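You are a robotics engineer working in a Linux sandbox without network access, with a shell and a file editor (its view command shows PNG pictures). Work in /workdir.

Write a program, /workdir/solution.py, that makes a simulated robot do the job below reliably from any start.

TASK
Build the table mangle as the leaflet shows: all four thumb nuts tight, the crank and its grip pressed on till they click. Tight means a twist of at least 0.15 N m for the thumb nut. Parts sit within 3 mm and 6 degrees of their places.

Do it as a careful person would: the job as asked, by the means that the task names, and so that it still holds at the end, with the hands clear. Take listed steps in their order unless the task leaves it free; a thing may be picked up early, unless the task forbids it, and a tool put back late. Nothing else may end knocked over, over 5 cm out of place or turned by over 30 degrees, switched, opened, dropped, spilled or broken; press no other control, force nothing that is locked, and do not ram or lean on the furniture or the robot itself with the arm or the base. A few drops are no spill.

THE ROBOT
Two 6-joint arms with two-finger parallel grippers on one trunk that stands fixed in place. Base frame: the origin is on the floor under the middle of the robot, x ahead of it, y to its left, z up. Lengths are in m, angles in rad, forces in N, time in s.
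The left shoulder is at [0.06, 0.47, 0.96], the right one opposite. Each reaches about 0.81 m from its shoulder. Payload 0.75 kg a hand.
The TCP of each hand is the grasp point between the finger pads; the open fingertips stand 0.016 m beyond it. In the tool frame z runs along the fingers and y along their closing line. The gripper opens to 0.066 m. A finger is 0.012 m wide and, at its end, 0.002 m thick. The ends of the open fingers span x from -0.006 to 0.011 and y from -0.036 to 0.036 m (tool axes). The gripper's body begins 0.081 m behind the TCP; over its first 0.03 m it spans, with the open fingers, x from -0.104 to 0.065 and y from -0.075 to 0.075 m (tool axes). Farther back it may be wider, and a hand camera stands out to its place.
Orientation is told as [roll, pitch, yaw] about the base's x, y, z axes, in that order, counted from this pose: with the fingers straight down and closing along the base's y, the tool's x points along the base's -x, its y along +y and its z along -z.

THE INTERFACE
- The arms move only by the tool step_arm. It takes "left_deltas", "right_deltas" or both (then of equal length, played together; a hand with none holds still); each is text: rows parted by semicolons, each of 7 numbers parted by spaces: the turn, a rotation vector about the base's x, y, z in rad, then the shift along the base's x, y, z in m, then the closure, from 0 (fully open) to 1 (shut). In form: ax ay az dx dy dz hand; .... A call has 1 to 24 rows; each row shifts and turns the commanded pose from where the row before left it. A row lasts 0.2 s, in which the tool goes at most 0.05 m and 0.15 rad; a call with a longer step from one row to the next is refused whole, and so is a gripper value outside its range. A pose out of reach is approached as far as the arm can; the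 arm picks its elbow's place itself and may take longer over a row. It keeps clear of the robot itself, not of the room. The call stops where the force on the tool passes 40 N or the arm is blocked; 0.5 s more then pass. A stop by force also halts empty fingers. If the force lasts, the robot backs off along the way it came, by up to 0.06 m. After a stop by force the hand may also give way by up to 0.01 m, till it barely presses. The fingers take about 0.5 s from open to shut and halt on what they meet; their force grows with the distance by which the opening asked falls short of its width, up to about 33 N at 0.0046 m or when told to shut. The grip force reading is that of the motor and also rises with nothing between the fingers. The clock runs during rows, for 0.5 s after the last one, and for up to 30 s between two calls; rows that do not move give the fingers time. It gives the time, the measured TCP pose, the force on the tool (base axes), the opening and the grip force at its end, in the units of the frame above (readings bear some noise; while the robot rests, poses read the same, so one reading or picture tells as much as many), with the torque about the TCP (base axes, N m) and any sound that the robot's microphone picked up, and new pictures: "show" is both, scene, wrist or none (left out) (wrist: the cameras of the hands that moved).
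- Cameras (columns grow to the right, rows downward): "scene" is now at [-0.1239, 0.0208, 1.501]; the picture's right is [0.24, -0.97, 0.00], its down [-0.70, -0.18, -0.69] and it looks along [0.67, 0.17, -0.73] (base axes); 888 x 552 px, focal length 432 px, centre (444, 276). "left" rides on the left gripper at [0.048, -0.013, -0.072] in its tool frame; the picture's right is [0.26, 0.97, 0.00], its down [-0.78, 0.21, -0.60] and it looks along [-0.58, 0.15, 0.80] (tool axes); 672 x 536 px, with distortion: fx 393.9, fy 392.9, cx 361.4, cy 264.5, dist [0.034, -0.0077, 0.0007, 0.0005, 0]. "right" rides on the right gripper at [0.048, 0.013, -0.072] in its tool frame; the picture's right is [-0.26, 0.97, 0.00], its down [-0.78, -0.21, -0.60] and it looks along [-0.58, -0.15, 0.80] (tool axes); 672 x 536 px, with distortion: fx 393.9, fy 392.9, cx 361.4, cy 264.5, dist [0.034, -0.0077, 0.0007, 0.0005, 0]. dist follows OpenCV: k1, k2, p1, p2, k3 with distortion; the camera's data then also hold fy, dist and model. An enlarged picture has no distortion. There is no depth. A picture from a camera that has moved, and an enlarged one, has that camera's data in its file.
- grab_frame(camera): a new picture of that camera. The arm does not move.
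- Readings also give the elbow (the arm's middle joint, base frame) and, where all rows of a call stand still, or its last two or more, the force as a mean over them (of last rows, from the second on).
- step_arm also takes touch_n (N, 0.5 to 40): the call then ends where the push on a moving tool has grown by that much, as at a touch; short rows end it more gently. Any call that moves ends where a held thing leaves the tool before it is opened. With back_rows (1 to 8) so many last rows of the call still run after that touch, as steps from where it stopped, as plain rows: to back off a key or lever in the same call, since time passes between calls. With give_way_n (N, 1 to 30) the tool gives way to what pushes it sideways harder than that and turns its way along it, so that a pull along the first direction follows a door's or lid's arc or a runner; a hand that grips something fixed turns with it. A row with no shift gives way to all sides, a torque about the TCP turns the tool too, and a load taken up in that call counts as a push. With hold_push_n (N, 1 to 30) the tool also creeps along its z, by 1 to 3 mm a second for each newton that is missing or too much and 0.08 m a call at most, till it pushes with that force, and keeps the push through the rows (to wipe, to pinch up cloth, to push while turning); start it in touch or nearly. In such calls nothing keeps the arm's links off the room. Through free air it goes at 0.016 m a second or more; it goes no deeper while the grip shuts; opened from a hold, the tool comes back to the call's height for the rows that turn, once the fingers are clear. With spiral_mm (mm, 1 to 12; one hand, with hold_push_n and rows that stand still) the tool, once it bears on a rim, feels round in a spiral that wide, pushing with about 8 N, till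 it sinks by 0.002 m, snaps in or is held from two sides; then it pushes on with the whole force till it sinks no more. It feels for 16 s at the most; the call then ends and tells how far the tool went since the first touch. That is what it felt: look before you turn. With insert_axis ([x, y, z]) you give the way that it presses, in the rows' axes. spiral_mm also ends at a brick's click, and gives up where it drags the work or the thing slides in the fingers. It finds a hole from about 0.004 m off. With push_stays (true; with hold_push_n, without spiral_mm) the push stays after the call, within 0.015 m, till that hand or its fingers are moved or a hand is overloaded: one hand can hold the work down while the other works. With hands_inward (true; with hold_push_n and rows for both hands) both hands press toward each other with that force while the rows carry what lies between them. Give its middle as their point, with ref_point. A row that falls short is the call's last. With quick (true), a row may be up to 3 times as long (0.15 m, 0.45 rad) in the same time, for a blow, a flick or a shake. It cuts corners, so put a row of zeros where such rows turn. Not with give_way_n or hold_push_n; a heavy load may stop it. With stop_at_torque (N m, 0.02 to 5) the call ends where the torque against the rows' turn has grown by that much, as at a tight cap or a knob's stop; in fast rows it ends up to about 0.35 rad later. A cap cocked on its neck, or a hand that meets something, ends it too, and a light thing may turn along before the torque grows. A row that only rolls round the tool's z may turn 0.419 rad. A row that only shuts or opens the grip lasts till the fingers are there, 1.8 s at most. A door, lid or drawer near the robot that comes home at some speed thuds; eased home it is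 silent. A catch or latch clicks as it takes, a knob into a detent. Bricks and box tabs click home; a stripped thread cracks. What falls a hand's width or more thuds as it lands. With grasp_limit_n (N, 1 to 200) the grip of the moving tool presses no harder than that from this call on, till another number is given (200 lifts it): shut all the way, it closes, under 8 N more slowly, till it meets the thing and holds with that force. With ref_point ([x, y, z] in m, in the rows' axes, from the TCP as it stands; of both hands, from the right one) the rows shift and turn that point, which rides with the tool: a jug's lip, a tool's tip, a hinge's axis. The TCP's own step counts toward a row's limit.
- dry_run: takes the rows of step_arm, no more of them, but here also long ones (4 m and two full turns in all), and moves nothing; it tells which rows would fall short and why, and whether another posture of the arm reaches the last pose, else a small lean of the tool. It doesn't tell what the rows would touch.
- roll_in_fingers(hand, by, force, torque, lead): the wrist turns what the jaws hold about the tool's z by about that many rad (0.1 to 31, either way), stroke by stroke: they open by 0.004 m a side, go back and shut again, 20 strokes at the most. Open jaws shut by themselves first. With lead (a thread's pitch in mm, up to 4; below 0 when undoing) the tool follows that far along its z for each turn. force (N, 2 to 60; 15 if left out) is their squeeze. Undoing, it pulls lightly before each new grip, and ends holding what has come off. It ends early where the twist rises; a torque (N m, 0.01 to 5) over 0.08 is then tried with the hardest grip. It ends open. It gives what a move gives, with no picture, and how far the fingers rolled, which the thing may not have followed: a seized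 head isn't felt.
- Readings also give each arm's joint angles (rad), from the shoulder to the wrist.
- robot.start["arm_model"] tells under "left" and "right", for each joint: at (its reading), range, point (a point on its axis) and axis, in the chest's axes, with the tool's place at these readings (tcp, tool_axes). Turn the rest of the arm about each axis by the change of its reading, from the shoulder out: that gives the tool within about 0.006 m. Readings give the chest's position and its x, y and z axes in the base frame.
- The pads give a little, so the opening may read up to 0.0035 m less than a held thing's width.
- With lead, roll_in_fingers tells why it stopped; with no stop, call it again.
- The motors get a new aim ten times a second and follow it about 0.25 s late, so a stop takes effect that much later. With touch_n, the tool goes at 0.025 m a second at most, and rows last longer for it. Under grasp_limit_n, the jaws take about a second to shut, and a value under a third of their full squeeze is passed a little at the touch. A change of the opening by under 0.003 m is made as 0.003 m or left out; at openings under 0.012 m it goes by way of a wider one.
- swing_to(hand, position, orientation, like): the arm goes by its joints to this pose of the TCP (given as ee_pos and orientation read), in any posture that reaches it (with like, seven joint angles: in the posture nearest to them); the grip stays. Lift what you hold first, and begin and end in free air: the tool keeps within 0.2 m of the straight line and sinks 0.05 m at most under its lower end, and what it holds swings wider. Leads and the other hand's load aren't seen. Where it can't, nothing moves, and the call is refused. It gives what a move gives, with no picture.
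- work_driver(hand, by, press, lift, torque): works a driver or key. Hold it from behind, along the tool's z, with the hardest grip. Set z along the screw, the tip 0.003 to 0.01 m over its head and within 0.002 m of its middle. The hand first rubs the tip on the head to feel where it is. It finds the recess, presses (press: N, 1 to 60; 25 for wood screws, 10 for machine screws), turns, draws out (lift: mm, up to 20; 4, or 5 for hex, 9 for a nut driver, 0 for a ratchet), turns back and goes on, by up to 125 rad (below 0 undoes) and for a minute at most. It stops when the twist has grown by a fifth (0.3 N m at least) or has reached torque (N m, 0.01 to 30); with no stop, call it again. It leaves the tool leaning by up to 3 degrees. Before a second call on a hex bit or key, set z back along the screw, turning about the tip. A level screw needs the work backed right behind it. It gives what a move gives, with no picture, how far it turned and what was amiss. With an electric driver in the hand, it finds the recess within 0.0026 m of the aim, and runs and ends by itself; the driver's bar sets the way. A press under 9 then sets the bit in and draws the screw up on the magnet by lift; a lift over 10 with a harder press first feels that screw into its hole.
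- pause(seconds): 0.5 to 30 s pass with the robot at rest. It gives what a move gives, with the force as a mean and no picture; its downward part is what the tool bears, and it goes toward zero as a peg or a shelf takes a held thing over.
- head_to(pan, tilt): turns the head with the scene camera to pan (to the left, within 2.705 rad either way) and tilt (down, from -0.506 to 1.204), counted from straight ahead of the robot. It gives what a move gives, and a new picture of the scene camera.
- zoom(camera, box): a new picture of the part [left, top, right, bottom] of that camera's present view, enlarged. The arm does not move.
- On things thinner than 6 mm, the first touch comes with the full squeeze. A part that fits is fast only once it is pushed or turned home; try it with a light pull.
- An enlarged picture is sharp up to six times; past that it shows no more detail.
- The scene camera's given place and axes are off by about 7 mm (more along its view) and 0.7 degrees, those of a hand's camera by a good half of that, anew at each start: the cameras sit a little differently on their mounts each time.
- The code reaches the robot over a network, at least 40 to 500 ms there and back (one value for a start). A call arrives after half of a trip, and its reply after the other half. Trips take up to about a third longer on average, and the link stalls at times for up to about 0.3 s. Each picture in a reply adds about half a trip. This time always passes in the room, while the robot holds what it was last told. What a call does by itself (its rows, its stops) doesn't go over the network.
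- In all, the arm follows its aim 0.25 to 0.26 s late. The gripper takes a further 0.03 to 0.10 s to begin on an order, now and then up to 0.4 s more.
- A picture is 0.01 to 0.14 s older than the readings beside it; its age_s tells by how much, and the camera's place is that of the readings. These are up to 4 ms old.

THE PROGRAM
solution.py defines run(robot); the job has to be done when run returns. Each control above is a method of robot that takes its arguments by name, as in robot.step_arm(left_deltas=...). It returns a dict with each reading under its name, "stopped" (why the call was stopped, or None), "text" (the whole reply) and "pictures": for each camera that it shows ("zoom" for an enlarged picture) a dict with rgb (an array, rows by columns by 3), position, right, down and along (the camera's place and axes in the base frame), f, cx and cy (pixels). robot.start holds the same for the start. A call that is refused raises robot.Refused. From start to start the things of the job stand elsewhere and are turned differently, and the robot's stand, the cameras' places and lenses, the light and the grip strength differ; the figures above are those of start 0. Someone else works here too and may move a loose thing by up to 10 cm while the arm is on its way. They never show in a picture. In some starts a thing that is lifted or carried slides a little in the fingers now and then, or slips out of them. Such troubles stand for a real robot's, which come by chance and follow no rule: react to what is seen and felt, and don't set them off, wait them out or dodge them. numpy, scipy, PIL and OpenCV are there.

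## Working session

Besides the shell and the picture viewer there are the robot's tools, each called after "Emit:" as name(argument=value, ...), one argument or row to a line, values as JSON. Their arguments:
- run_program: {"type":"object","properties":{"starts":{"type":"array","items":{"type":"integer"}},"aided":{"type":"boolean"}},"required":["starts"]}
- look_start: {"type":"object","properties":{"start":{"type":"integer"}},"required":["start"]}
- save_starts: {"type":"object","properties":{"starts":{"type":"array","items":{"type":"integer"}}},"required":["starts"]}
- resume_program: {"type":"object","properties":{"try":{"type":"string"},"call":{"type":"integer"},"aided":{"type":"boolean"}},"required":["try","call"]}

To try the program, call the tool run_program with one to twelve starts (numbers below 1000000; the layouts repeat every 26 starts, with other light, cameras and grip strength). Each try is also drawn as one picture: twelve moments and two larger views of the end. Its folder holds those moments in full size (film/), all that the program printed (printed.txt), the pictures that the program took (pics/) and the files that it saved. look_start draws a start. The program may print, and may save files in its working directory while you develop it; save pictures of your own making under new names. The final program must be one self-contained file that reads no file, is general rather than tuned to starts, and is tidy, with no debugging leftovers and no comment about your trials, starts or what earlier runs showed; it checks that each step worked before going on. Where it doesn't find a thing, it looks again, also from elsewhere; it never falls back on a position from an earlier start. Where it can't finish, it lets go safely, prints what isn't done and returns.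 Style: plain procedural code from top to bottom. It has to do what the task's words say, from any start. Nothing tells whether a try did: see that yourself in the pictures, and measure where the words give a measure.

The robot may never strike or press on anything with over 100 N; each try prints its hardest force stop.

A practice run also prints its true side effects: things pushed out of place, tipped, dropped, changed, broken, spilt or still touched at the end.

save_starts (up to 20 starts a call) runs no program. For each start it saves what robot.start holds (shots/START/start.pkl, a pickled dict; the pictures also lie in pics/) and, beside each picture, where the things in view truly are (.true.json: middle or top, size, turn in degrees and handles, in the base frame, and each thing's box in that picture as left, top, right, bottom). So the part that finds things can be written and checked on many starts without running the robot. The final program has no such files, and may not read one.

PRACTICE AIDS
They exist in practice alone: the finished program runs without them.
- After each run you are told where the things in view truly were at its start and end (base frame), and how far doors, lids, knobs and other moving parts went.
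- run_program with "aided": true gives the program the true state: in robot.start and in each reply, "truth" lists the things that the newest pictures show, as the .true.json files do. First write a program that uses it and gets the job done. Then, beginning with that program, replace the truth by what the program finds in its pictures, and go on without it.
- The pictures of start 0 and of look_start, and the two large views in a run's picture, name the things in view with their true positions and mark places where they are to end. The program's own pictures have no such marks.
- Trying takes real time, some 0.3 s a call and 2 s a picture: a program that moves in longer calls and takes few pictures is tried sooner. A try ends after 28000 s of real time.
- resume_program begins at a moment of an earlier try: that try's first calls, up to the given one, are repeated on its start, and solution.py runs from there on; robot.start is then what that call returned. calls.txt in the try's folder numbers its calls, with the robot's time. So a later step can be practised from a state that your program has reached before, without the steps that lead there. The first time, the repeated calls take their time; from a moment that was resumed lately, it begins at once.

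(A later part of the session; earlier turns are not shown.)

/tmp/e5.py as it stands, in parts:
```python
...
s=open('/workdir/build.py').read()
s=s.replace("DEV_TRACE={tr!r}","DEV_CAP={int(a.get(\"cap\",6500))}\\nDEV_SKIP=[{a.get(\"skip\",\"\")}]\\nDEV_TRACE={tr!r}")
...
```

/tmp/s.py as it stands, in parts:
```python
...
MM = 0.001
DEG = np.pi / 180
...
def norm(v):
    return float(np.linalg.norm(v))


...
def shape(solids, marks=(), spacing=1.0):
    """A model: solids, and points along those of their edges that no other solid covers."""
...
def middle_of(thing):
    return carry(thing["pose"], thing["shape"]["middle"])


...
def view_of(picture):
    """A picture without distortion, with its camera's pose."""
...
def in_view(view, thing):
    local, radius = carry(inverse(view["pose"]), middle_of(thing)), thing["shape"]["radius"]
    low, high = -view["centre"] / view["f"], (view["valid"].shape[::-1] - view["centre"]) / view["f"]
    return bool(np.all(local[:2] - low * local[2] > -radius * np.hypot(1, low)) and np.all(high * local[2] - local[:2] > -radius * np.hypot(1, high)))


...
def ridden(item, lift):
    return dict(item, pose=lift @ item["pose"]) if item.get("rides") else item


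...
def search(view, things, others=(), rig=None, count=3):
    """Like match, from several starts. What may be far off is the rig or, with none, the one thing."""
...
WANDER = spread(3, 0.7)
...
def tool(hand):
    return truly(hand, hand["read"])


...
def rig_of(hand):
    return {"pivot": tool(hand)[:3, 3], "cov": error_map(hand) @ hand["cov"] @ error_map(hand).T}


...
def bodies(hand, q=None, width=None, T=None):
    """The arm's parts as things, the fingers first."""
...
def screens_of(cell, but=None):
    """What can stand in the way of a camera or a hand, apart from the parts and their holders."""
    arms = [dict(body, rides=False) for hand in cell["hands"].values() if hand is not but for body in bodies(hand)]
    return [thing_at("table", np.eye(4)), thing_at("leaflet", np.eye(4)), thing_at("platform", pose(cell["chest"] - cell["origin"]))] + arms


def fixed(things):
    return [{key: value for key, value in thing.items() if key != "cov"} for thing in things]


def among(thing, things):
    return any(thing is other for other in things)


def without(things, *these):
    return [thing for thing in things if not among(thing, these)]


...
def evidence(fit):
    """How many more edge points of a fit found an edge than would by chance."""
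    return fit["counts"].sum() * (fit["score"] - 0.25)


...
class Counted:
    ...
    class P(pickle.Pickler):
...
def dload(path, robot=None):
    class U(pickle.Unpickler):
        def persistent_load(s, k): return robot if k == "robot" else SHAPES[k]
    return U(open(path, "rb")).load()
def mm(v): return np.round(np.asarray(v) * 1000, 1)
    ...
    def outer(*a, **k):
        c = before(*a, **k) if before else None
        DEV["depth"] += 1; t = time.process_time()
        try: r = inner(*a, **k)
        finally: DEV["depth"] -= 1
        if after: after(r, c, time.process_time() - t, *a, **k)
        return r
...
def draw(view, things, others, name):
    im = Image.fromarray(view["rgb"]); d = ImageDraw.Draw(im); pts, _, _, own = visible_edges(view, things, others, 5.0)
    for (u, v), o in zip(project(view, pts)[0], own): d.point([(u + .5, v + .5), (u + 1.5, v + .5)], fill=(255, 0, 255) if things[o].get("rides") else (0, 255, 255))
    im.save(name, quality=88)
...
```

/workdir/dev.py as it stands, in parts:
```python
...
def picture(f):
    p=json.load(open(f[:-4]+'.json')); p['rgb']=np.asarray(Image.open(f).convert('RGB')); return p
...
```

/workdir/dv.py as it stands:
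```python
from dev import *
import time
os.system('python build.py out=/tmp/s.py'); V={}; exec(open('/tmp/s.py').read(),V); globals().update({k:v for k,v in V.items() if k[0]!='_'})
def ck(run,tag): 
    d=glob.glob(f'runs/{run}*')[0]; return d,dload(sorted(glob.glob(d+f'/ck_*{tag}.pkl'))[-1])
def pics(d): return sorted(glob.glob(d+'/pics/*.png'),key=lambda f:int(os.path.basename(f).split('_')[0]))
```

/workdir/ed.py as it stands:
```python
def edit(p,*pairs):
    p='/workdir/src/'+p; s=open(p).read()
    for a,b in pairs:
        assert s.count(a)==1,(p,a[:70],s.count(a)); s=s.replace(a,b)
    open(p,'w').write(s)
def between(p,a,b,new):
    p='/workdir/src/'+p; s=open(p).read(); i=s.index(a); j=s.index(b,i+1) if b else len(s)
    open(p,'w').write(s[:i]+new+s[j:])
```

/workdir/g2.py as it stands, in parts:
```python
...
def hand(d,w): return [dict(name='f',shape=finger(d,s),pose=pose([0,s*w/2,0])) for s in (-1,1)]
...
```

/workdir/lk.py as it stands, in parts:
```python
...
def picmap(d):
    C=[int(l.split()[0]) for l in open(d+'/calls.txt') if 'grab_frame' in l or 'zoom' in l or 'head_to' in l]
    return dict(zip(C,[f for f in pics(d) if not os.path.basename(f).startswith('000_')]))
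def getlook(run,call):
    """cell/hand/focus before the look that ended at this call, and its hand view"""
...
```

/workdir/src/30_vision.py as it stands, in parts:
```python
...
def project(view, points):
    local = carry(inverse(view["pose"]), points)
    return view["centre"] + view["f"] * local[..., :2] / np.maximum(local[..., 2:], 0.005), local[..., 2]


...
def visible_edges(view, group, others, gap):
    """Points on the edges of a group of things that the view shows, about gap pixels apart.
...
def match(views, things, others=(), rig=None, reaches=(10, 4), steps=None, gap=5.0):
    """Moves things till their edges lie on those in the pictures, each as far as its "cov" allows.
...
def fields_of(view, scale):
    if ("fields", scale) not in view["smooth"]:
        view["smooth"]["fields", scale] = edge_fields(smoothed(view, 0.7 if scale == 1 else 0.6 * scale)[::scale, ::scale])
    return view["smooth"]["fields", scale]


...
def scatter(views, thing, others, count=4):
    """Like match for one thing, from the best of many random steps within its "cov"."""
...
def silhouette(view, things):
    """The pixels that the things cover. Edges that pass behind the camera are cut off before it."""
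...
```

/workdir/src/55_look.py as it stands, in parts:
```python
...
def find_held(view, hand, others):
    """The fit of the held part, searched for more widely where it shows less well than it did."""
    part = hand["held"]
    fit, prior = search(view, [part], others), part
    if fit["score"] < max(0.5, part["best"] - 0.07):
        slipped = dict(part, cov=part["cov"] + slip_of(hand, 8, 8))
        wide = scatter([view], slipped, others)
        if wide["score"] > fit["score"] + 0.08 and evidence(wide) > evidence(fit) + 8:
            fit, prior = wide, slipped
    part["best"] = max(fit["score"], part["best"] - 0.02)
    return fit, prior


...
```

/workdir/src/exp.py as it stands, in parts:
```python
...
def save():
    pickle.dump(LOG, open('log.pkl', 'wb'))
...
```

```bash
cd /workdir && cat src/30_vision.py; sed -n 1,93p src/20_models.py
```

```text
# ---------------------------------------------------------------- pictures

def view_of(picture):
    """A picture without distortion, with its camera's pose."""
    rgb, f, cx, cy = np.ascontiguousarray(picture["rgb"]), picture["f"], picture["cx"], picture["cy"]
    valid = np.ones(rgb.shape[:2], np.uint8)
    if "dist" in picture:
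        lens = np.array([[f, 0, cx], [0, picture["fy"], cy], [0, 0, 1]])
        plain = np.array([[f, 0, cx], [0, f, cy], [0, 0, 1]])
        maps = cv2.initUndistortRectifyMap(lens, np.array(picture["dist"], float), None, plain, rgb.shape[1::-1], cv2.CV_32FC1)
        rgb, valid = cv2.remap(rgb, *maps, cv2.INTER_CUBIC), cv2.remap(valid, *maps, cv2.INTER_NEAREST)
    u, _, vt = np.linalg.svd(np.column_stack([picture["right"], picture["down"], picture["along"]]))
    told = pose(picture["position"], u @ vt)
    valid = cv2.erode(valid, np.ones((7, 7), np.uint8), borderValue=0)
    return {"rgb": rgb, "valid": valid, "f": f, "centre": np.array([cx, cy]) - 0.5, "told": told, "pose": told, "smooth": {}}


def project(view, points):
    local = carry(inverse(view["pose"]), points)
    return view["centre"] + view["f"] * local[..., :2] / np.maximum(local[..., 2:], 0.005), local[..., 2]


def sight_line(view, pixel):
    return unit(view["pose"][:3, :3] @ np.r_[(np.asarray(pixel) - view["centre"]) / view["f"], 1])


def smoothed(view, blur):
    """The picture with its dark tones lifted, blurred by so many pixels."""
    if blur not in view["smooth"]:
        tones = np.log(np.arange(256, dtype=np.float32) + 45) * 110
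        view["smooth"][blur] = cv2.GaussianBlur(tones[view["rgb"]], (0, 0), blur)
    return view["smooth"][blur]


def hidden(view, points, pixels, things):
    """Which points the things hide from the camera."""
    out = np.zeros(len(points), bool)
    if not len(points):
        return out
    low, high = pixels.min(0), pixels.max(0)
    for thing in things:
        model, back = thing["shape"], inverse(thing["pose"])
        middle, distance = project(view, middle_of(thing))
        reach = 2 * view["f"] * model["radius"] / max(distance - model["radius"], 1e-4)
        if not in_view(view, thing) or np.any(middle + reach < low) or np.any(middle - reach > high):
            continue
        eye, local = carry(back, view["pose"][:3, 3]), carry(back, points)
        local = local + unit(eye - local) * 0.25 * MM
        for body in model["solids"]:
            outline, depth = project(view, carry(thing["pose"], body["corners"]))
            near = ~out
            if depth.min() > 0.006:
                near &= np.all((pixels >= outline.min(0)) & (pixels <= outline.max(0)), axis=1)
            if near.any() and depth.max() > 0:
                normals, offsets = body["planes"][:, :3], body["planes"][:, 3] + 0.04 * MM - thing.get("margin", 0)
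                start, end = local[near] @ normals.T + offsets, normals @ eye + offsets
                crossing = start / np.where(np.abs(start - end) < 1e-12, 1e-12, start - end)
                enter = np.where(start > 0, np.where(end < start, crossing, 9), 0).max(axis=1)
                leave = np.where((end > 0) & (start <= 0), crossing, 1).min(axis=1)
                out[near] = (enter < leave) & (end.max() > 0)
    return out


def visible_edges(view, group, others, gap):
    """Points on the edges of a group of things that the view shows, about gap pixels apart.

    Gives the points, their edges' normals in the picture (outward on an outline), whether they lie
    on an outline, and the thing that each belongs to.
    """
    found, height, width = [np.zeros((0, 9))], *view["valid"].shape
    for index, thing in enumerate(group):
        if not in_view(view, thing):
            continue
        model, T = thing["shape"], thing["pose"]
        to_eye = carry(inverse(T), view["pose"][:3, 3]) - model["points"]
        distance = np.linalg.norm(to_eye, axis=1)
        f1, f2 = (model["n1"] * to_eye).sum(1) / distance, (model["n2"] * to_eye).sum(1) / distance
        outline = (f1 > 0) != (f2 > 0)
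        keep = (outline | (np.minimum(f1, f2) > 0.08) & model["sharp"]) & (model["rank"] * gap * distance < model["length"] * view["f"])
        points, along = carry(T, model["points"][keep]), model["along"][keep] @ T[:3, :3].T
        outward = (model["n1"] + model["n2"])[keep] @ T[:3, :3].T
        pixels, depth = project(view, points)
        tangent = project(view, points + along * 1e-4)[0] - pixels
        normals = unit(tangent[:, ::-1] * [1, -1])
        normals *= np.where(((project(view, points + outward * 1e-4)[0] - pixels) * normals).sum(1) < 0, -1, 1)[:, None]
        column, row = np.clip(np.round(pixels), 0, [width - 1, height - 1]).astype(int).T
        good = (depth > 0.02) & (view["valid"][row, column] > 0) & (np.linalg.norm(tangent, axis=1) * depth > 0.25e-4 * view["f"])
        found.append(np.c_[points, normals, outline[keep], np.full(len(points), index), pixels][good])
    found = np.vstack(found)
    found = found[~hidden(view, found[:, :3], found[:, 7:], list(group) + list(others))]
    return found[:, :3], found[:, 3:5], found[:, 5] > 0, found[:, 6].astype(int)


def edge_candidates(view, pixels, normals, reach):
    """For each pixel the strongest edges across its normal: their offsets and strengths (0 to 1)."""
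    blur = 0.7 if reach < 8 else 1.2 if reach < 20 else 2.0
    stride = 0.5 if reach < 8 else 1.0
    offsets = np.arange(-reach - 1, reach + 1.01, stride)
    line = pixels[:, None] + offsets[None, :, None] * normals[:, None]
    image, tangents = smoothed(view, blur), normals[:, None, ::-1] * [1, -1]
    slopes = [np.gradient(cv2.remap(image, (line + side * blur * tangents).astype(np.float32), None, cv2.INTER_CUBIC,
                                    borderMode=cv2.BORDER_REPLICATE), stride, axis=1) for side in (-2.0, 0.0, 2.0)]
    slope = np.linalg.norm(sum(slopes) / 3, axis=2) - 0.25 * np.linalg.norm(slopes[0] - slopes[2], axis=2)
    left, middle, right = slope[:, :-2], slope[:, 1:-1], slope[:, 2:]
    peaks = np.where((middle > left) & (middle >= right), np.maximum(middle - 0.6, 0), 0)
    best = np.argsort(-peaks, axis=1)[:, :5]
    left, middle, right, peaks = (np.take_along_axis(a, best, 1) for a in (left, middle, right, peaks))
    exact = 0.5 * (left - right) / np.minimum(left - 2 * middle + right, -1e-6)
    return offsets[1:-1][best] + stride * np.clip(exact, -0.5, 0.5), peaks / (peaks + 4.0 / blur)


def edge_slopes(view, points, normals, pivot):
    """How far a step about the pivot moves the points across their edges, in pixels."""
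    R = view["pose"][:3, :3]
    local = (points - view["pose"][:3, 3]) @ R
    across = np.c_[normals, -(normals * local[:, :2]).sum(1) / local[:, 2]] * view["f"] / local[:, 2:] @ R.T
    return np.c_[across, np.cross(points - pivot, across)]


def in_view(view, thing):
    local, radius = carry(inverse(view["pose"]), middle_of(thing)), thing["shape"]["radius"]
    low, high = -view["centre"] / view["f"], (view["valid"].shape[::-1] - view["centre"]) / view["f"]
    return bool(np.all(local[:2] - low * local[2] > -radius * np.hypot(1, low)) and np.all(high * local[2] - local[:2] > -radius * np.hypot(1, high)))


def match(views, things, others=(), rig=None, reaches=(10, 4), steps=None, gap=5.0):
    """Moves things till their edges lie on those in the pictures, each as far as its "cov" allows.

    The rig, a hand or the head, may move as well and takes along the views and things that ride on
    it. steps[0] is the rig's step about its pivot and steps[1:] are those of the things about their
    middles. Each thing gets a score, the share of its edge points that found an edge.
    """
    rig = rig or {"pivot": np.zeros(3)}
    steps = np.zeros((len(things) + 1, 6)) if steps is None else steps.copy()
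    pivots = [rig["pivot"]] + [middle_of(thing) for thing in things]
    free = [k for k, item in enumerate([rig] + things) if "cov" in item]
    weight = block_diag(*[np.linalg.inv(([rig] + things)[k]["cov"]) for k in free])
    riding = np.array([thing.get("rides", False) for thing in things], int)
    seen, hits, owners = 0 * weight, np.zeros(0), np.zeros(0, int)
    for reach in tuple(reaches) + (None,):
        lift = nudge(steps[0], pivots[0])
        here = [ridden(dict(thing, pose=nudge(step, pivot) @ thing["pose"]), lift) for thing, step, pivot in zip(things, steps[1:], pivots[1:])]
        shifted = [ridden(view, lift) for view in views]
        if reach is None:
            break
        data = []
        for view in shifted:
            screens = [ridden(thing, lift) for thing in list(others) + view.get("screens", [])]
            points, normals, _, owner = visible_edges(view, here, screens, gap if reach < 8 else 1.5 * gap)
            if len(points):
                slopes = np.zeros((len(points), len(steps), 6))
                slopes[:, 0] = edge_slopes(view, points, normals, pivots[0] + steps[0, :3]) * (riding[owner] - view.get("rides", 0))[:, None]
                slopes[np.arange(len(points)), owner + 1] = edge_slopes(view, points, normals, np.array([middle_of(t) for t in here])[owner])
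                data.append((slopes[:, free].reshape(len(points), -1), owner, *edge_candidates(view, project(view, points)[0], normals, reach)))
        if not data:
            continue
        slopes, owners, offsets, strengths = (np.concatenate(part) for part in zip(*data))
        step = np.zeros(len(weight))
        for width in np.geomspace(reach / 2, max(0.7, reach / 7), 7):
            share = strengths * np.exp(-0.5 * ((offsets - (slopes @ step)[:, None]) / width) ** 2)
            total = share.sum(1) + 1e-9
            trust = total / (total + 0.2) * np.minimum(total, 1) / (2 * width) ** 2
            seen = slopes.T @ (slopes * trust[:, None])
            step = np.linalg.solve(seen + weight, slopes.T @ (trust * (share * offsets).sum(1) / total) - weight @ steps[free].ravel())
        steps[free] += step.reshape(-1, 6)
        hits = (strengths * np.exp(-0.5 * (offsets - (slopes @ step)[:, None]) ** 2)).max(axis=1)
    covs = np.linalg.inv(seen + weight)
    covs = {k: covs[6 * n:6 * n + 6, 6 * n:6 * n + 6] for n, k in enumerate(free)}
    counts = np.bincount(owners, minlength=len(things))
    scores = np.bincount(owners, hits, len(things)) / np.maximum(counts, 1)
    return {"steps": steps, "things": here, "views": shifted, "covs": covs, "scores": scores, "counts": counts, "lift": lift,
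            "score": hits.sum() / (len(hits) + 5), "strain": float(steps[free].ravel() @ weight @ steps[free].ravel())}


def ridden(item, lift):
    return dict(item, pose=lift @ item["pose"]) if item.get("rides") else item


def edge_fields(image, blur=1.0):
    """How strongly each pixel lies on an edge, as the cosine and sine of twice the edge's angle."""
    gx, gy = cv2.Sobel(image, -1, 1, 0) / 8, cv2.Sobel(image, -1, 0, 1) / 8
    xx, xy, yy = (gx * gx).sum(2), (gx * gy).sum(2), (gy * gy).sum(2)
    power = np.sqrt(xx + yy) + 1e-6
    return [cv2.GaussianBlur(a / power / (power + 6), (0, 0), blur) for a in (xx - yy, 2 * xy)]


def fields_of(view, scale):
    if ("fields", scale) not in view["smooth"]:
        view["smooth"]["fields", scale] = edge_fields(smoothed(view, 0.7 if scale == 1 else 0.6 * scale)[::scale, ::scale])
    return view["smooth"]["fields", scale]


def best_shifts(view, group, others, reach, count):
    """The shifts in the picture, of up to reach pixels, at which the group's edges meet most edges."""
    scale = max(1, int(round(reach / 20)))
    points, normals, _, _ = visible_edges(view, group, others, 3.0 * scale)
    if len(points) < 8:
        return []
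    half = int(reach / scale) + 1
    fields = [np.pad(field, (half, half + 1)) for field in fields_of(view, scale)]
    total = np.zeros((2 * half + 1,) * 2, np.float32)
    for (u, v), (nx, ny) in zip(np.round(project(view, points)[0] / scale).astype(int), normals):
        window = np.s_[v:v + 2 * half + 1, u:u + 2 * half + 1]
        total += (nx * nx - ny * ny) * fields[0][window] + 2 * nx * ny * fields[1][window]
    rows, columns = np.nonzero(total == cv2.dilate(total, np.ones((5, 5), np.uint8)))
    order = np.argsort(-total[rows, columns])[:count]
    return [(total[rows[k], columns[k]] / len(points), (np.array([columns[k], rows[k]]) - half) * scale) for k in order]


def search(view, things, others=(), rig=None, count=3):
    """Like match, from several starts. What may be far off is the rig or, with none, the one thing."""
    points = visible_edges(view, things, others, 8.0)[0]
    if len(points) < 4:
        return match([view], things, others, rig, (4,))
    cov, pivot, row, sign = (rig["cov"], rig["pivot"], 0, -1) if rig else (things[0]["cov"], middle_of(things[0]), 1, 1)
    slopes = np.stack([sign * edge_slopes(view, points, np.tile(axis, (len(points), 1)), pivot) for axis in np.eye(2)], axis=1)
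    common = slopes.mean(0)
    gain = cov @ common.T @ np.linalg.inv(common @ cov @ common.T + np.eye(2))
    reach = min(3 * np.sqrt(np.linalg.eigvalsh(common @ cov @ common.T)[-1]), 160)
    rest = np.linalg.cholesky(cov - gain @ common @ cov + 1e-12 * np.eye(6))
    _, sizes, modes = np.linalg.svd(slopes.reshape(-1, 6) @ rest / np.sqrt(len(points)), full_matrices=False)
    starts = []
    for share in (0, -1, 1, -2, 2)[:1 if sizes[0] < 3 else 3 if sizes[0] < 6 else 5] if reach > 6 else ():
        steps = np.zeros((len(things) + 1, 6))
        steps[row] = share * rest @ modes[0]
        bent = match([view], things, others, rig, (), steps)
        for value, shift in best_shifts(bent["views"][0], bent["things"], [ridden(t, bent["lift"]) for t in others], reach, count):
            start = steps.copy()
            start[row] += gain @ shift
            starts.append((value, start))
    starts.sort(key=lambda start: -start[0])
    starts = [start for value, start in starts[:count] if value > 0.75 * starts[0][0]] or [None]
    reaches = (int(np.clip(2.5 * sizes[0], 8, 30)), 8, 4)[int(sizes[0] < 4):]
    return max((match([view], things, others, rig, reaches, start) for start in starts), key=lambda fit: fit["score"] - 0.002 * fit["strain"])


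def scatter(views, thing, others, count=4):
    """Like match for one thing, from the best of many random steps within its "cov"."""
    rng, pivot, root = np.random.default_rng(0), middle_of(thing), np.linalg.cholesky(thing["cov"] + 1e-12 * np.eye(6))
    edges = [(view, *visible_edges(view, [thing], list(others) + view.get("screens", []), 9.0)[:2]) for view in views]
    steps = rng.standard_normal((1, 2400, 6)) * rng.choice([0.4, 0.8, 1.3], (1, 2400, 1)) @ root.T
    for scale, keep in ((4, 24), (2, 1)):
        values = np.zeros(steps.shape[:2])
        for view, points, normals in edges:
            swung = np.cross(steps[..., None, 3:], points - pivot)
            pixels = project(view, points + steps[..., None, :3] + swung + np.cross(steps[..., None, 3:], swung) / 2)[0]
            (nx, ny), (cosine, sine) = normals.T, fields_of(view, scale)
            column, row = np.moveaxis(np.clip(np.round(pixels / scale), 0, np.array(sine.shape[::-1]) - 1).astype(int), -1, 0)
            values += cosine[row, column] @ (nx * nx - ny * ny) + sine[row, column] @ (2 * nx * ny)
        order = np.argsort(-values, axis=1)[:, :keep]
        best, values = np.take_along_axis(steps, order[..., None], 1).reshape(-1, 6), np.take_along_axis(values, order, 1).ravel()
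        steps = best[:, None] + 0.12 * rng.standard_normal((len(best), 60, 6)) @ root.T
    starts = [np.zeros(6)]
    for step in best[np.argsort(-values)]:
        if len(starts) <= count and all(norm((step - start) * np.repeat([1, thing["shape"]["radius"]], 3)) > 2 * MM for start in starts):
            starts.append(step)
    return max((match(views, [thing], others, None, (10, 6, 4), np.array([0 * start, start])) for start in starts),
               key=lambda fit: fit["score"] - 0.002 * fit["strain"])


def silhouette(view, things):
    """The pixels that the things cover. Edges that pass behind the camera are cut off before it."""
    mask, near = np.zeros(view["valid"].shape, np.uint8), 0.01
    for thing in things:
        for body in thing["shape"]["solids"] if in_view(view, thing) else ():
            corners, ends = carry(thing["pose"], body["corners"]), carry(thing["pose"], body["edges"][:, :2])
            depth = project(view, ends)[1] - near
            cut = depth[:, 0] * depth[:, 1] < 0
            (a, b), (p, q) = ends[cut].transpose(1, 0, 2), depth[cut].T
            points = np.vstack([corners[project(view, corners)[1] > near], a + (b - a) * (p / (p - q))[:, None]])
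            if len(points):
                cv2.fillConvexPoly(mask, cv2.convexHull(np.round(project(view, points)[0] * 8).astype(np.int32)), 1, shift=3)
    return mask


# ---------------------------------------------------------------- the bench, the parts and the hands (mm)
# Parts are drawn as they stand in the finished mangle: x to the back, y to the left, z up.

BOTH = (-1, 1)
PIN = np.array([0, -21.7, -51.6])


def span(half, middle=0.0):
    return middle - half, middle + half


def frame_leg(side):
    return solid([(side * x, s * y, z) for s in BOTH for x, y, z in (
        (8.6, 8, 36), (36, 8, 36), (8.6, 8, 141.2), (36, 8, 141.2), (9.8, 6.8, 143), (34.8, 6.8, 143))])


def roller(stub):
    return shape([rod(20, span(80), Y, bevels=(2, 2)), rod(8, (80, 113), Y), rod(8, (-113, -80), Y)]
                 + [rod(4, (-133, -113), Y, bevels=(0.5, 0))] * stub, spacing=1.5)


def crank(*more):
    return shape([rod(11, (-22, 0), Y), block(span(6.6), (-21.7, -14.4), (-58, -6), foot=0.7, corner=0.7), rod(3.9, (-46, -21.7), Y, PIN * Z, (0.6, 0)), *more],
                 [hole(5.3, (0, 0, 0), Y), hole(5.3, (0, -22, 0), -Y)], spacing=0.7)


def pan():
    """The pan: four walls, a floor, and the edges of its rounded outline."""
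    walls = [block(span(0.7, s * 48.3), span(77), (0, 19.6)) for s in BOTH] + [block(span(48), span(0.7, s * 77.3), (0, 19.6)) for s in BOTH]
    hull = shape([block(span(49), span(78), (0, 19.6), foot=1.3, corner=5)], spacing=1.5)
    return dict(shape(walls + [block(span(48), span(77), (0, 1.5))], spacing=2), **{key: hull[key] for key in EDGE_KEYS})


def finger(side):
    """A finger, its pad in the plane y = 0. Only the outline near its tip is matched in pictures."""
    wedge = solid([(x, side * y, 16) for x in (-1.55, 8.35) for y in (0.14, 1.86)]
                  + [(x, side * y, -36) for x in (-19.8, 18.75) for y in (5.1, 24.7)])
    root = solid([(x, side * y, z) for z, xs, ys in ((-36, (-20, 20), (5, 26)), (-42, (-27, 27), (5, 31)), (-52, (-28, 28), (5, 33)),
                                                     (-70, (-24, 24), (5, 33))) for x in xs for y in ys])
    model = shape([wedge, root], spacing=0.8)
    keep = model["points"][:, 2] > -22 * MM
    return dict(model, **{key: model[key][keep] for key in EDGE_KEYS if key != "sharp"}, sharp=np.zeros(keep.sum(), bool))


SHAPES = {
    "board": shape([block((-230.4, 69.8), span(369.8), (-10, 0))], spacing=3),
    "holders": shape(
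        [block(span(43, 5.2), span(15, y), (0, 14.1)) for y in (255, 330)]
        + [block(span(3.3, x + s * 12.4), span(4.9, y), (0, 26.3), top=0.6) for x in (-121.2, -191.2) for y in (-100, 100) for s in BOTH]
        + [block(span(9.1, x), span(4.9, y), (0, 16)) for x in (-121.2, -191.2) for y in (-100, 100)]
        + [rod(4.6, (0, 9.4), at=(35.3, -347, 0)), block((-18.4, -8.8), span(7.8, -347), (0, 13.5))],
        [square(span(37, 5.2), span(9, y), 14.11) for y in (255, 330)], spacing=1.5),
    "base": shape(
        [block(span(59.8), span(112.3), (3.5, 16.2), top=1.5, corner=1.6)]
        + [block(span(41.6), span(13.5, s * 95), (16.2, 36), top=1.3) for s in BOTH]
        + [block(span(2, s * 53.3), span(49.7), (16.2, 21.2), top=1) for s in BOTH],
        [square(span(37.6), span(9.5, s * 95), 36.01) for s in BOTH], spacing=1.5),
    "drip pan": pan(),
    "frame": shape([block(span(36), span(8), (0, 36))] + [frame_leg(s) for s in BOTH]
                   + [rod(3, (143, 158), at=(s * 24, 0, 0), bevels=(0, 0.9)) for s in BOTH], spacing=1.0),
    "lower bearing": shape(
        [block(span(8.05), span(13.6), (0, 15.9))]
        + [block((s * 8.05, s * 16), (t * 8.6, t * 13.6), (0, 15.9)) for s in BOTH for t in BOTH]
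        + [block((s * 8.6, s * 16), (t * 8.6, t * 13.6), (15.9, 22.7), top=1.2) for s in BOTH for t in BOTH], spacing=0.7),
    "upper bearing": shape(
        [block(span(8.05), span(13.6), (6.8, 22.8)), rod(3, (22.8, 31.8), bevels=(0, 0.9))]
        + [block((s * 8.05, s * 16), (t * 8.6, t * 13.6), (6.8, 22.8)) for s in BOTH for t in BOTH]
        + [block((s * 8.6, s * 16), (t * 8.6, t * 13.6), (0, 6.8), foot=1.2) for s in BOTH for t in BOTH], spacing=0.7),
    "drive roller": roller(1),
    "top roller": roller(0),
    "buffer": shape([block(span(7.9), span(13.9), (0, 17.6))], [hole(3.85, (0, 0, 17.6), Z), hole(3.85, (0, 0, 0), -Z)], spacing=0.7),
    "top bar": shape(
        [block(span(35.9), (s * 83.1, s * 106.9), (0, 7.8)) for s in BOTH]
        + [block(span(14.7), span(83.1), (0, 7.7)), block(span(8), span(61.5), (7.7, 26), top=2)],
        [hole(3.95, (s * 24, t * 95, 7.8), Z) for s in BOTH for t in BOTH], spacing=1.2),
    "thumb nut": shape([rod(8.05, (0, 3.8)), rod(10.8, (3.8, 14.9))], [hole(3.95, (0, 0, 14.9), Z), hole(3.95, (0, 0, 0), -Z)], spacing=0.7),
    "crank": crank(),
    "grip": shape([rod(11, (-40, 0), Y, bevels=(2.5, 0))], [hole(5.1, (0, 0, 0), Y)], spacing=0.7),
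    "crank with grip": crank(rod(11, (-41, -1), Y, PIN, (2.5, 0))),
    "table": shape([block((-236, 330), span(388), (-40, -10))], spacing=8),
    "leaflet": shape([solid([(x + back, y, z) for x, z in ((84, -10), (176, 288)) for y in (-232, 204) for back in (0, 40)])], spacing=8),
    "palm": shape([block((-36, 40), span(76), (-94, -66)), block((42, 66), span(12), (-91, -68)), block((-28, 28), span(28), (-140, -94)),
                   solid([(x, y, z) for y in span(29) for x, z in ((-28, -108), (-28, -125), (-66, -128), (-106, -107), (-93, -83), (-55, -100))])],
                  spacing=4),
    "wrist": shape([block(span(38), span(36), (-222, -135))], spacing=6),
    "forearm": shape([block(span(30), span(38), (-110, 15)), block(span(27), span(30), (-300, -110))], spacing=8),
    "upper arm": shape([block((-65, 35), span(45), (0, 340))], spacing=12),
    "platform": shape([block((-300, 183), span(700), (-170, -124))] + [rod(72, (-124, 25), at=(60, s * 470, 0)) for s in BOTH], spacing=8),
    "left finger": finger(1),
    "right finger": finger(-1),
}
```

```bash
cd /workdir && cat lk.py; cat lg.py; cat > e2.py <<'E'
from ed import *
between('30_vision.py','def scatter(','def silhouette(','''def scatter(view, things, others, rig=None, count=4):
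    """Like search, from the best of many random steps within the "cov" of the rig or, with none, of the one thing."""
    cov, pivot, row, sign = (rig["cov"], rig["pivot"], 0, -1) if rig else (things[0]["cov"], middle_of(things[0]), 1, 1)
    rng, root = np.random.default_rng(0), np.linalg.cholesky(cov + 1e-12 * np.eye(6))
    points, normals = visible_edges(view, things, others, 9.0)[:2]
    points, (nx, ny) = points[::1 + len(points) // 300], normals[::1 + len(points) // 300].T
    steps = rng.standard_normal((1, 2400, 6)) * rng.choice([0.4, 0.8, 1.3], (1, 2400, 1)) @ root.T
    for scale, keep in ((4, 24), (2, 1)):
        swung = np.cross(steps[..., None, 3:], points - pivot)
        pixels = project(view, points + sign * (steps[..., None, :3] + swung) + np.cross(steps[..., None, 3:], swung) / 2)[0]
        cosine, sine = fields_of(view, scale)
        column, line = np.moveaxis(np.clip(np.round(pixels / scale), 0, np.array(sine.shape[::-1]) - 1).astype(int), -1, 0)
        values = cosine[line, column] @ (nx * nx - ny * ny) + sine[line, column] @ (2 * nx * ny)
        order = np.argsort(-values, axis=1)[:, :keep]
        best, values = np.take_along_axis(steps, order[..., None], 1).reshape(-1, 6), np.take_along_axis(values, order, 1).ravel()
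        steps = best[:, None] + 0.12 * rng.standard_normal((len(best), 60, 6)) @ root.T
    starts, lever = [np.zeros(6)], np.repeat([1, 0.1 if rig else things[0]["shape"]["radius"]], 3)
    for step in best[np.argsort(-values)]:
        if len(starts) <= count and all(norm((step - start) * lever) > 2 * MM for start in starts):
            starts.append(step)
    return max((match([view], things, others, rig, (10, 6, 4), np.outer(np.eye(len(things) + 1)[row], start)) for start in starts),
               key=lambda fit: fit["score"] - 0.002 * fit["strain"])


''')
edit('55_look.py',('scatter([view], slipped, others)','scatter(view, [slipped], others)'))
E
python e2.py; grep -n "scatter(" src/*.py
```

```text
from dv import *
def picmap(d):
    C=[int(l.split()[0]) for l in open(d+'/calls.txt') if 'grab_frame' in l or 'zoom' in l or 'head_to' in l]
    return dict(zip(C,[f for f in pics(d) if not os.path.basename(f).startswith('000_')]))
def getlook(run,call):
    """cell/hand/focus before the look that ended at this call, and its hand view"""
    d=glob.glob(f'runs/{run}*')[0]; L=sorted(glob.glob(d+'/lk/*.pkl')); N=np.array([int(f[-8:-4]) for f in L]); k=np.nonzero(N<=call)[0][-1]
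    s=dload(L[k]); P=picmap(d); hand=s['hand']
    view=dict(view_of(picture(P[N[k]])),pose=tool(hand)@hand['mount'],rides=True); zs=[]
    for n in (N[k]+1,N[k]-1):
        z=P.get(n); zv=None
        if z and 'zoom' in z: zv=view_of(picture(z)); zv['pose']=s['cell']['scene']['fix']@zv['told']
        zs.append(zv)
    return s['cell'],hand,s['focus'],view,zs
import sys,glob,re
d=glob.glob(f'/workdir/runs/{sys.argv[1]}*')[0]; a,b=int(sys.argv[2]),int(sys.argv[3]); pat=sys.argv[4] if len(sys.argv)>4 else ''
for l in open(d+'/log.txt'):
    try: n=int(l[:5])
    except: 
        if a<=n<=b: print(l.rstrip())
        continue
    if a<=n<=b and re.search(pat,l):
        l=l[:5]+l[10:].strip(); l=re.sub(r'\[\s+','[',l); l=re.sub(r'\s+\]',']',l); l=re.sub(r'\s+',' ',l); l=re.sub(r'(?<![\d])-?0\.(?!\d)','0',l); l=re.sub(r'\| \w[\w ]* 0.00/0 \[.*?\] \[.*?\]','',l)
        l=re.sub(r'\[(-?0(\.[012])? ?){3}\]','~',l); l=re.sub(r' F \[.*?\]','',l) if len(sys.argv)<6 else l; l=re.sub(r' \d+\.\ds','',l)
        print(l[:200])
src/30_vision.py:239:def scatter(view, things, others, rig=None, count=4):
src/55_look.py:86:        wide = scatter(view, [slipped], others)
```

```bash
cd /workdir && cat > w34.py <<'E'
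from lk import *
import sys
run=sys.argv[1]; a,b=int(sys.argv[2]),int(sys.argv[3]); every=int(sys.argv[4]) if len(sys.argv)>4 else 1; verbose=len(sys.argv)>5
d=glob.glob(f'runs/{run}*')[0]; P=picmap(d); L=[f for f in sorted(glob.glob(d+'/lk/*.pkl')) if a<=int(f[-8:-4])<=b][::every]
tt=[];nbad=0
for f in L:
    n=int(f[-8:-4]); s=dload(f); cell,hand,focus=s['cell'],s['hand'],s['focus']
    if n not in P: continue
    view=dict(view_of(picture(P[n])),pose=tool(hand)@hand['mount'],rides=True); held=hand['held']; rig=rig_of(hand)
    screens = screens_of(cell, hand) + [dict(body, margin=0.6 * MM) for body in bodies(hand, T=tool(hand))[:2]]
    things = [thing for thing in cell["things"] if thing is held or among(thing, focus) or in_view(view, thing)]
    in_hand=fixed([held]) if held else []
    marks=fixed(without(things,held))
    fit=search(view,marks,screens+in_hand,rig)
    t=time.process_time(); wide=scatter(view,marks,screens+in_hand,dict(rig,cov=rig['cov']+WANDER*2)); tt.append(time.process_time()-t)
    diff=wide['steps'][0]-fit['steps'][0]
    bad=norm(diff[:3])>1.2*MM and wide['score']>fit['score']+0.02
    nbad+=bad
    if bad or verbose: print(n,hand['side'][0],held and held['name'],'sd',mm(np.sqrt(rig['cov'].diagonal()[:3])),'%.2f/%d -> %.2f/%d'%(fit['score'],fit['counts'].sum(),wide['score'],wide['counts'].sum()),'ev %.0f -> %.0f'%(evidence(fit),evidence(wide)),mm(diff[:3]),diff[3:]/DEG,flush=True)
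print(run,len(L),'bad',nbad,'time %.2f'%np.mean(tt))
E
python w34.py 031_start170 100 160 1 v
```

```text
100 l None sd [1.1 1.1 1.1] 0.64/906 -> 0.64/905 ev 352 -> 353 [-0. -0.  0.] [-0.  0.  0.]
102 l None sd [0.8 0.8 0.8] 0.62/877 -> 0.63/878 ev 327 -> 330 [-0. -0.  0.] [0. 0. 0.]
107 l frame sd [1.3 1.3 1.3] 0.57/579 -> 0.57/575 ev 185 -> 185 [0. 0. 0.] [-0. -0. -0.]
110 l frame sd [3.2 3.2 3.1] 0.43/710 -> 0.56/696 ev 128 -> 217 [2.  2.2 3.6] [-0.7  1.1 -1.2]
112 l frame sd [1.4 1.3 1.3] 0.50/664 -> 0.56/686 ev 167 -> 212 [0.8 0.3 1.1] [0.2 0.4 0.1]
114 l frame sd [0.8 0.7 0.8] 0.51/607 -> 0.55/645 ev 155 -> 196 [ 0.6 -0.8  0. ] [0.7 0.2 0.3]
120 l frame sd [0.8 0.8 0.8] 0.55/661 -> 0.57/633 ev 198 -> 205 [0.6 0.2 0.2] [0.4 0.2 0.2]
126 l frame sd [0.9 0.9 1. ] 0.54/663 -> 0.54/662 ev 193 -> 195 [0.1 0.1 0.4] [-0.1  0.1 -0. ]
133 l frame sd [0.9 0.8 0.9] 0.56/638 -> 0.58/627 ev 197 -> 204 [0.9 0.7 0.8] [0.3 0.4 0.2]
139 l frame sd [0.6 0.6 0.6] 0.54/650 -> 0.56/639 ev 190 -> 200 [0.8 1.1 0.8] [0.2 0.3 0.2]
145 l frame sd [0.9 0.9 1. ] 0.55/633 -> 0.56/624 ev 188 -> 196 [0.7 0.9 0.7] [0.3 0.3 0.2]
151 l frame sd [0.9 0.9 1. ] 0.54/633 -> 0.56/645 ev 186 -> 197 [0.7 0.9 1. ] [0.2 0.3 0.1]
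154 l frame sd [1.1 1.1 1.1] 0.52/564 -> 0.53/595 ev 153 -> 169 [ 1.4 -0.7 -0. ] [0.7 0.4 0.4]
158 l frame sd [0.9 0.8 0.9] 0.50/546 -> 0.51/543 ev 138 -> 143 [ 0.9 -0.2 -0.3] [0.6 0.2 0.4]
160 l frame sd [0.6 0.5 0.6] 0.49/557 -> 0.52/571 ev 135 -> 153 [0.7 0.2 0.1] [0.5 0.2 0.3]
031_start170 15 bad 3 time 0.32
```

```bash
cd /workdir && cat > w35.py <<'E'
from lk import *
import sys
run=sys.argv[1]; ims=[]
for call in sys.argv[2:]:
  cell,hand,focus,view,zs=getlook(run,int(call)); held=hand['held']; rig=rig_of(hand)
  screens = screens_of(cell, hand) + [dict(body, margin=0.6 * MM) for body in bodies(hand, T=tool(hand))[:2]]
  things = [thing for thing in cell["things"] if thing is held or among(thing, focus) or in_view(view, thing)]
  in_hand=fixed([held]) if held else []
  marks=fixed(without(things,held))
  for k in (0,2,9,30):
    wide=scatter(view,marks,screens+in_hand,dict(rig,cov=rig['cov']+WANDER*k),count=8)
    print(call,k,'%.2f/%d'%(wide['score'],wide['counts'].sum()),mm(wide['steps'][0][:3]),wide['steps'][0][3:]/DEG,[(m['name'][:5],round(s,2),c) for m,s,c in zip(marks,wide['scores'],wide['counts']) if c])
  draw(wide['views'][0],marks,[ridden(t,wide['lift']) for t in screens+in_hand],'/tmp/a.jpg')
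  ims.append(Image.open('/tmp/a.jpg').crop((270,0,672,290)).resize((804,580),Image.LANCZOS))
m=Image.new('RGB',(804*len(ims),580)); [m.paste(i,(804*k,0)) for k,i in enumerate(ims)]; m.save('pics/m2.png')
E
python w35.py 031_start170 110 114
```

```text
110 0 0.52/694 [-5.   7.7  0.7] [ 1.3  1.1 -1.3] [('board', np.float64(0.8), np.int64(102)), ('base', np.float64(0.43), np.int64(436)), ('top b', np.float64(0.52), np.int64(17)), ('drip ', np.float64(0.61), np.int64(139))]
110 2 0.56/696 [-2.7  5.   4.9] [ 1.3  2.1 -1.5] [('board', np.float64(0.76), np.int64(102)), ('base', np.float64(0.49), np.int64(440)), ('top b', np.float64(0.7), np.int64(15)), ('drip ', np.float64(0.66), np.int64(139))]
110 9 0.56/696 [-2.6  5.3  5.4] [ 1.1  2.2 -1.5] [('board', np.float64(0.77), np.int64(102)), ('base', np.float64(0.49), np.int64(440)), ('top b', np.float64(0.7), np.int64(14)), ('drip ', np.float64(0.67), np.int64(140))]
110 30 0.56/696 [-3.5  8.2  2. ] [ 1.6  1.6 -1.2] [('board', np.float64(0.79), np.int64(102)), ('base', np.float64(0.52), np.int64(436)), ('top b', np.float64(0.33), np.int64(22)), ('drip ', np.float64(0.57), np.int64(136))]
114 0 0.52/631 [-0.1  0.5  0.2] [-0.   0.2 -0.1] [('board', np.float64(0.75), np.int64(89)), ('base', np.float64(0.42), np.int64(403)), ('drip ', np.float64(0.68), np.int64(139))]
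114 2 0.57/617 [0.7 1.1 1.1] [0.3 0.5 0.1] [('board', np.float64(0.75), np.int64(101)), ('base', np.float64(0.46), np.int64(378)), ('drip ', np.float64(0.77), np.int64(138))]
114 9 0.57/617 [0.7 1.  1. ] [0.3 0.5 0.1] [('board', np.float64(0.74), np.int64(101)), ('base', np.float64(0.46), np.int64(378)), ('drip ', np.float64(0.77), np.int64(138))]
114 30 0.56/641 [0.8 1.  1.1] [0.3 0.5 0.1] [('board', np.float64(0.75), np.int64(100)), ('base', np.float64(0.44), np.int64(402)), ('drip ', np.float64(0.77), np.int64(139))]
```

View /workdir/pics/m2.png

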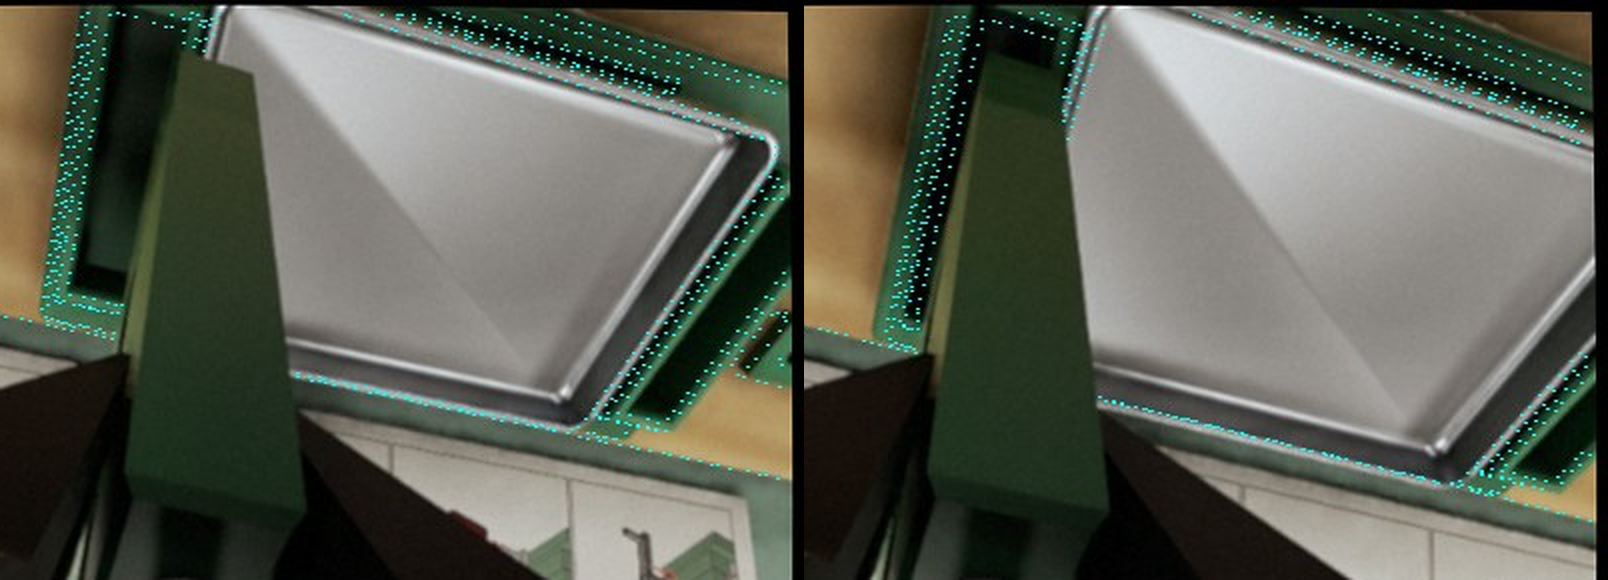

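```bash
cd /workdir && cat > w36.py <<'E'
from lk import *
import sys
GREEN=("base","frame","top bar")
def wood_of(view):
    if "wood" not in view["smooth"]:
        tones=np.log(cv2.GaussianBlur(view["rgb"],(0,0),0.8).astype(np.float32)+8)
        view["smooth"]["wood"]=tones[...,0]-tones[...,1]
    return view["smooth"]["wood"]
def stray(view,things,show=None):
    red=wood_of(view)
    board=silhouette(view,[t for t in things if t["name"]=="board"]); green=silhouette(view,[t for t in things if t["name"] in GREEN and not t.get("rides")])
    rest=cv2.dilate(silhouette(view,[t for t in things if t.get("rides") or t["name"] not in GREEN+("board","table")]),np.ones((5,5),np.uint8))
    zone=(silhouette(view,[t for t in things if t["name"]=="table"])|green)*view["valid"]>rest
    wood=zone&(board>green); other=zone&~wood
    if wood.sum()<500 or other.sum()<500: return 0
    a,b=np.median(red[wood]),np.median(red[other])
    wrong=(zone&((red>0.6*a+0.4*b)!=wood)).astype(np.uint8)
    wrong=cv2.erode(wrong,np.ones((3,3),np.uint8))
    if show:
        im=view["rgb"].copy(); im[~zone]//=3; im[wrong>0]=(255,0,255); show.append(im)
    return int(wrong.sum())
if __name__=="__main__":
  ims=[0]
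  for arg in sys.argv[1:]:
    run,call=arg.split(':')
    cell,hand,focus,view,zs=getlook(run,int(call)); held=hand['held']; rig=rig_of(hand)
    screens = screens_of(cell, hand) + [dict(body, margin=0.6 * MM) for body in bodies(hand, T=tool(hand))[:2]]
    things = [thing for thing in cell["things"] if thing is held or among(thing, focus) or in_view(view, thing)]
    in_hand=fixed([held]) if held else []
    marks=fixed(without(things,held))
    for k in (-1,2,30):
      wide=search(view,marks,screens+in_hand,rig) if k<0 else scatter(view,marks,screens+in_hand,dict(rig,cov=rig['cov']+WANDER*k),count=8)
      t=time.process_time(); s=stray(wide['views'][0],marks+[ridden(t,wide['lift']) for t in screens+in_hand],ims)
      print(call,k,'%.2f/%d'%(wide['score'],wide['counts'].sum()),mm(wide['steps'][0][:3]),wide['steps'][0][3:]/DEG,s,'%.3f'%(time.process_time()-t))
  ims=ims[1:]; Image.fromarray(np.vstack([np.hstack(ims[k:k+3]) for k in range(0,len(ims),3)])).resize((1500,400*len(ims)//3)).save('pics/m2.png')
E
python w36.py 031_start170:110 031_start170:114 031_start174:600
```

```text
110 -1 0.43/710 [-4.6  2.7  1.3] [ 2.   1.  -0.2] 1659 0.017
110 2 0.56/696 [-2.7  5.   4.9] [ 1.3  2.1 -1.5] 1011 0.015
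110 30 0.56/696 [-3.5  8.2  2. ] [ 1.6  1.6 -1.2] 189 0.017
114 -1 0.51/607 [0.  0.4 0.2] [-0.   0.2 -0. ] 1552 0.019
114 2 0.57/617 [0.7 1.1 1.1] [0.3 0.5 0.1] 1185 0.017
114 30 0.56/641 [0.8 1.  1.1] [0.3 0.5 0.1] 1216 0.018
600 -1 0.67/471 [-0.   0.1  0.2] [0. 0. 0.] 15 0.021
600 2 0.67/475 [ 0.  -0.2  0.3] [0.2 0.  0.1] 24 0.019
600 30 0.68/475 [ 0.  -0.3  0.3] [0.2 0.1 0.1] 24 0.020
```

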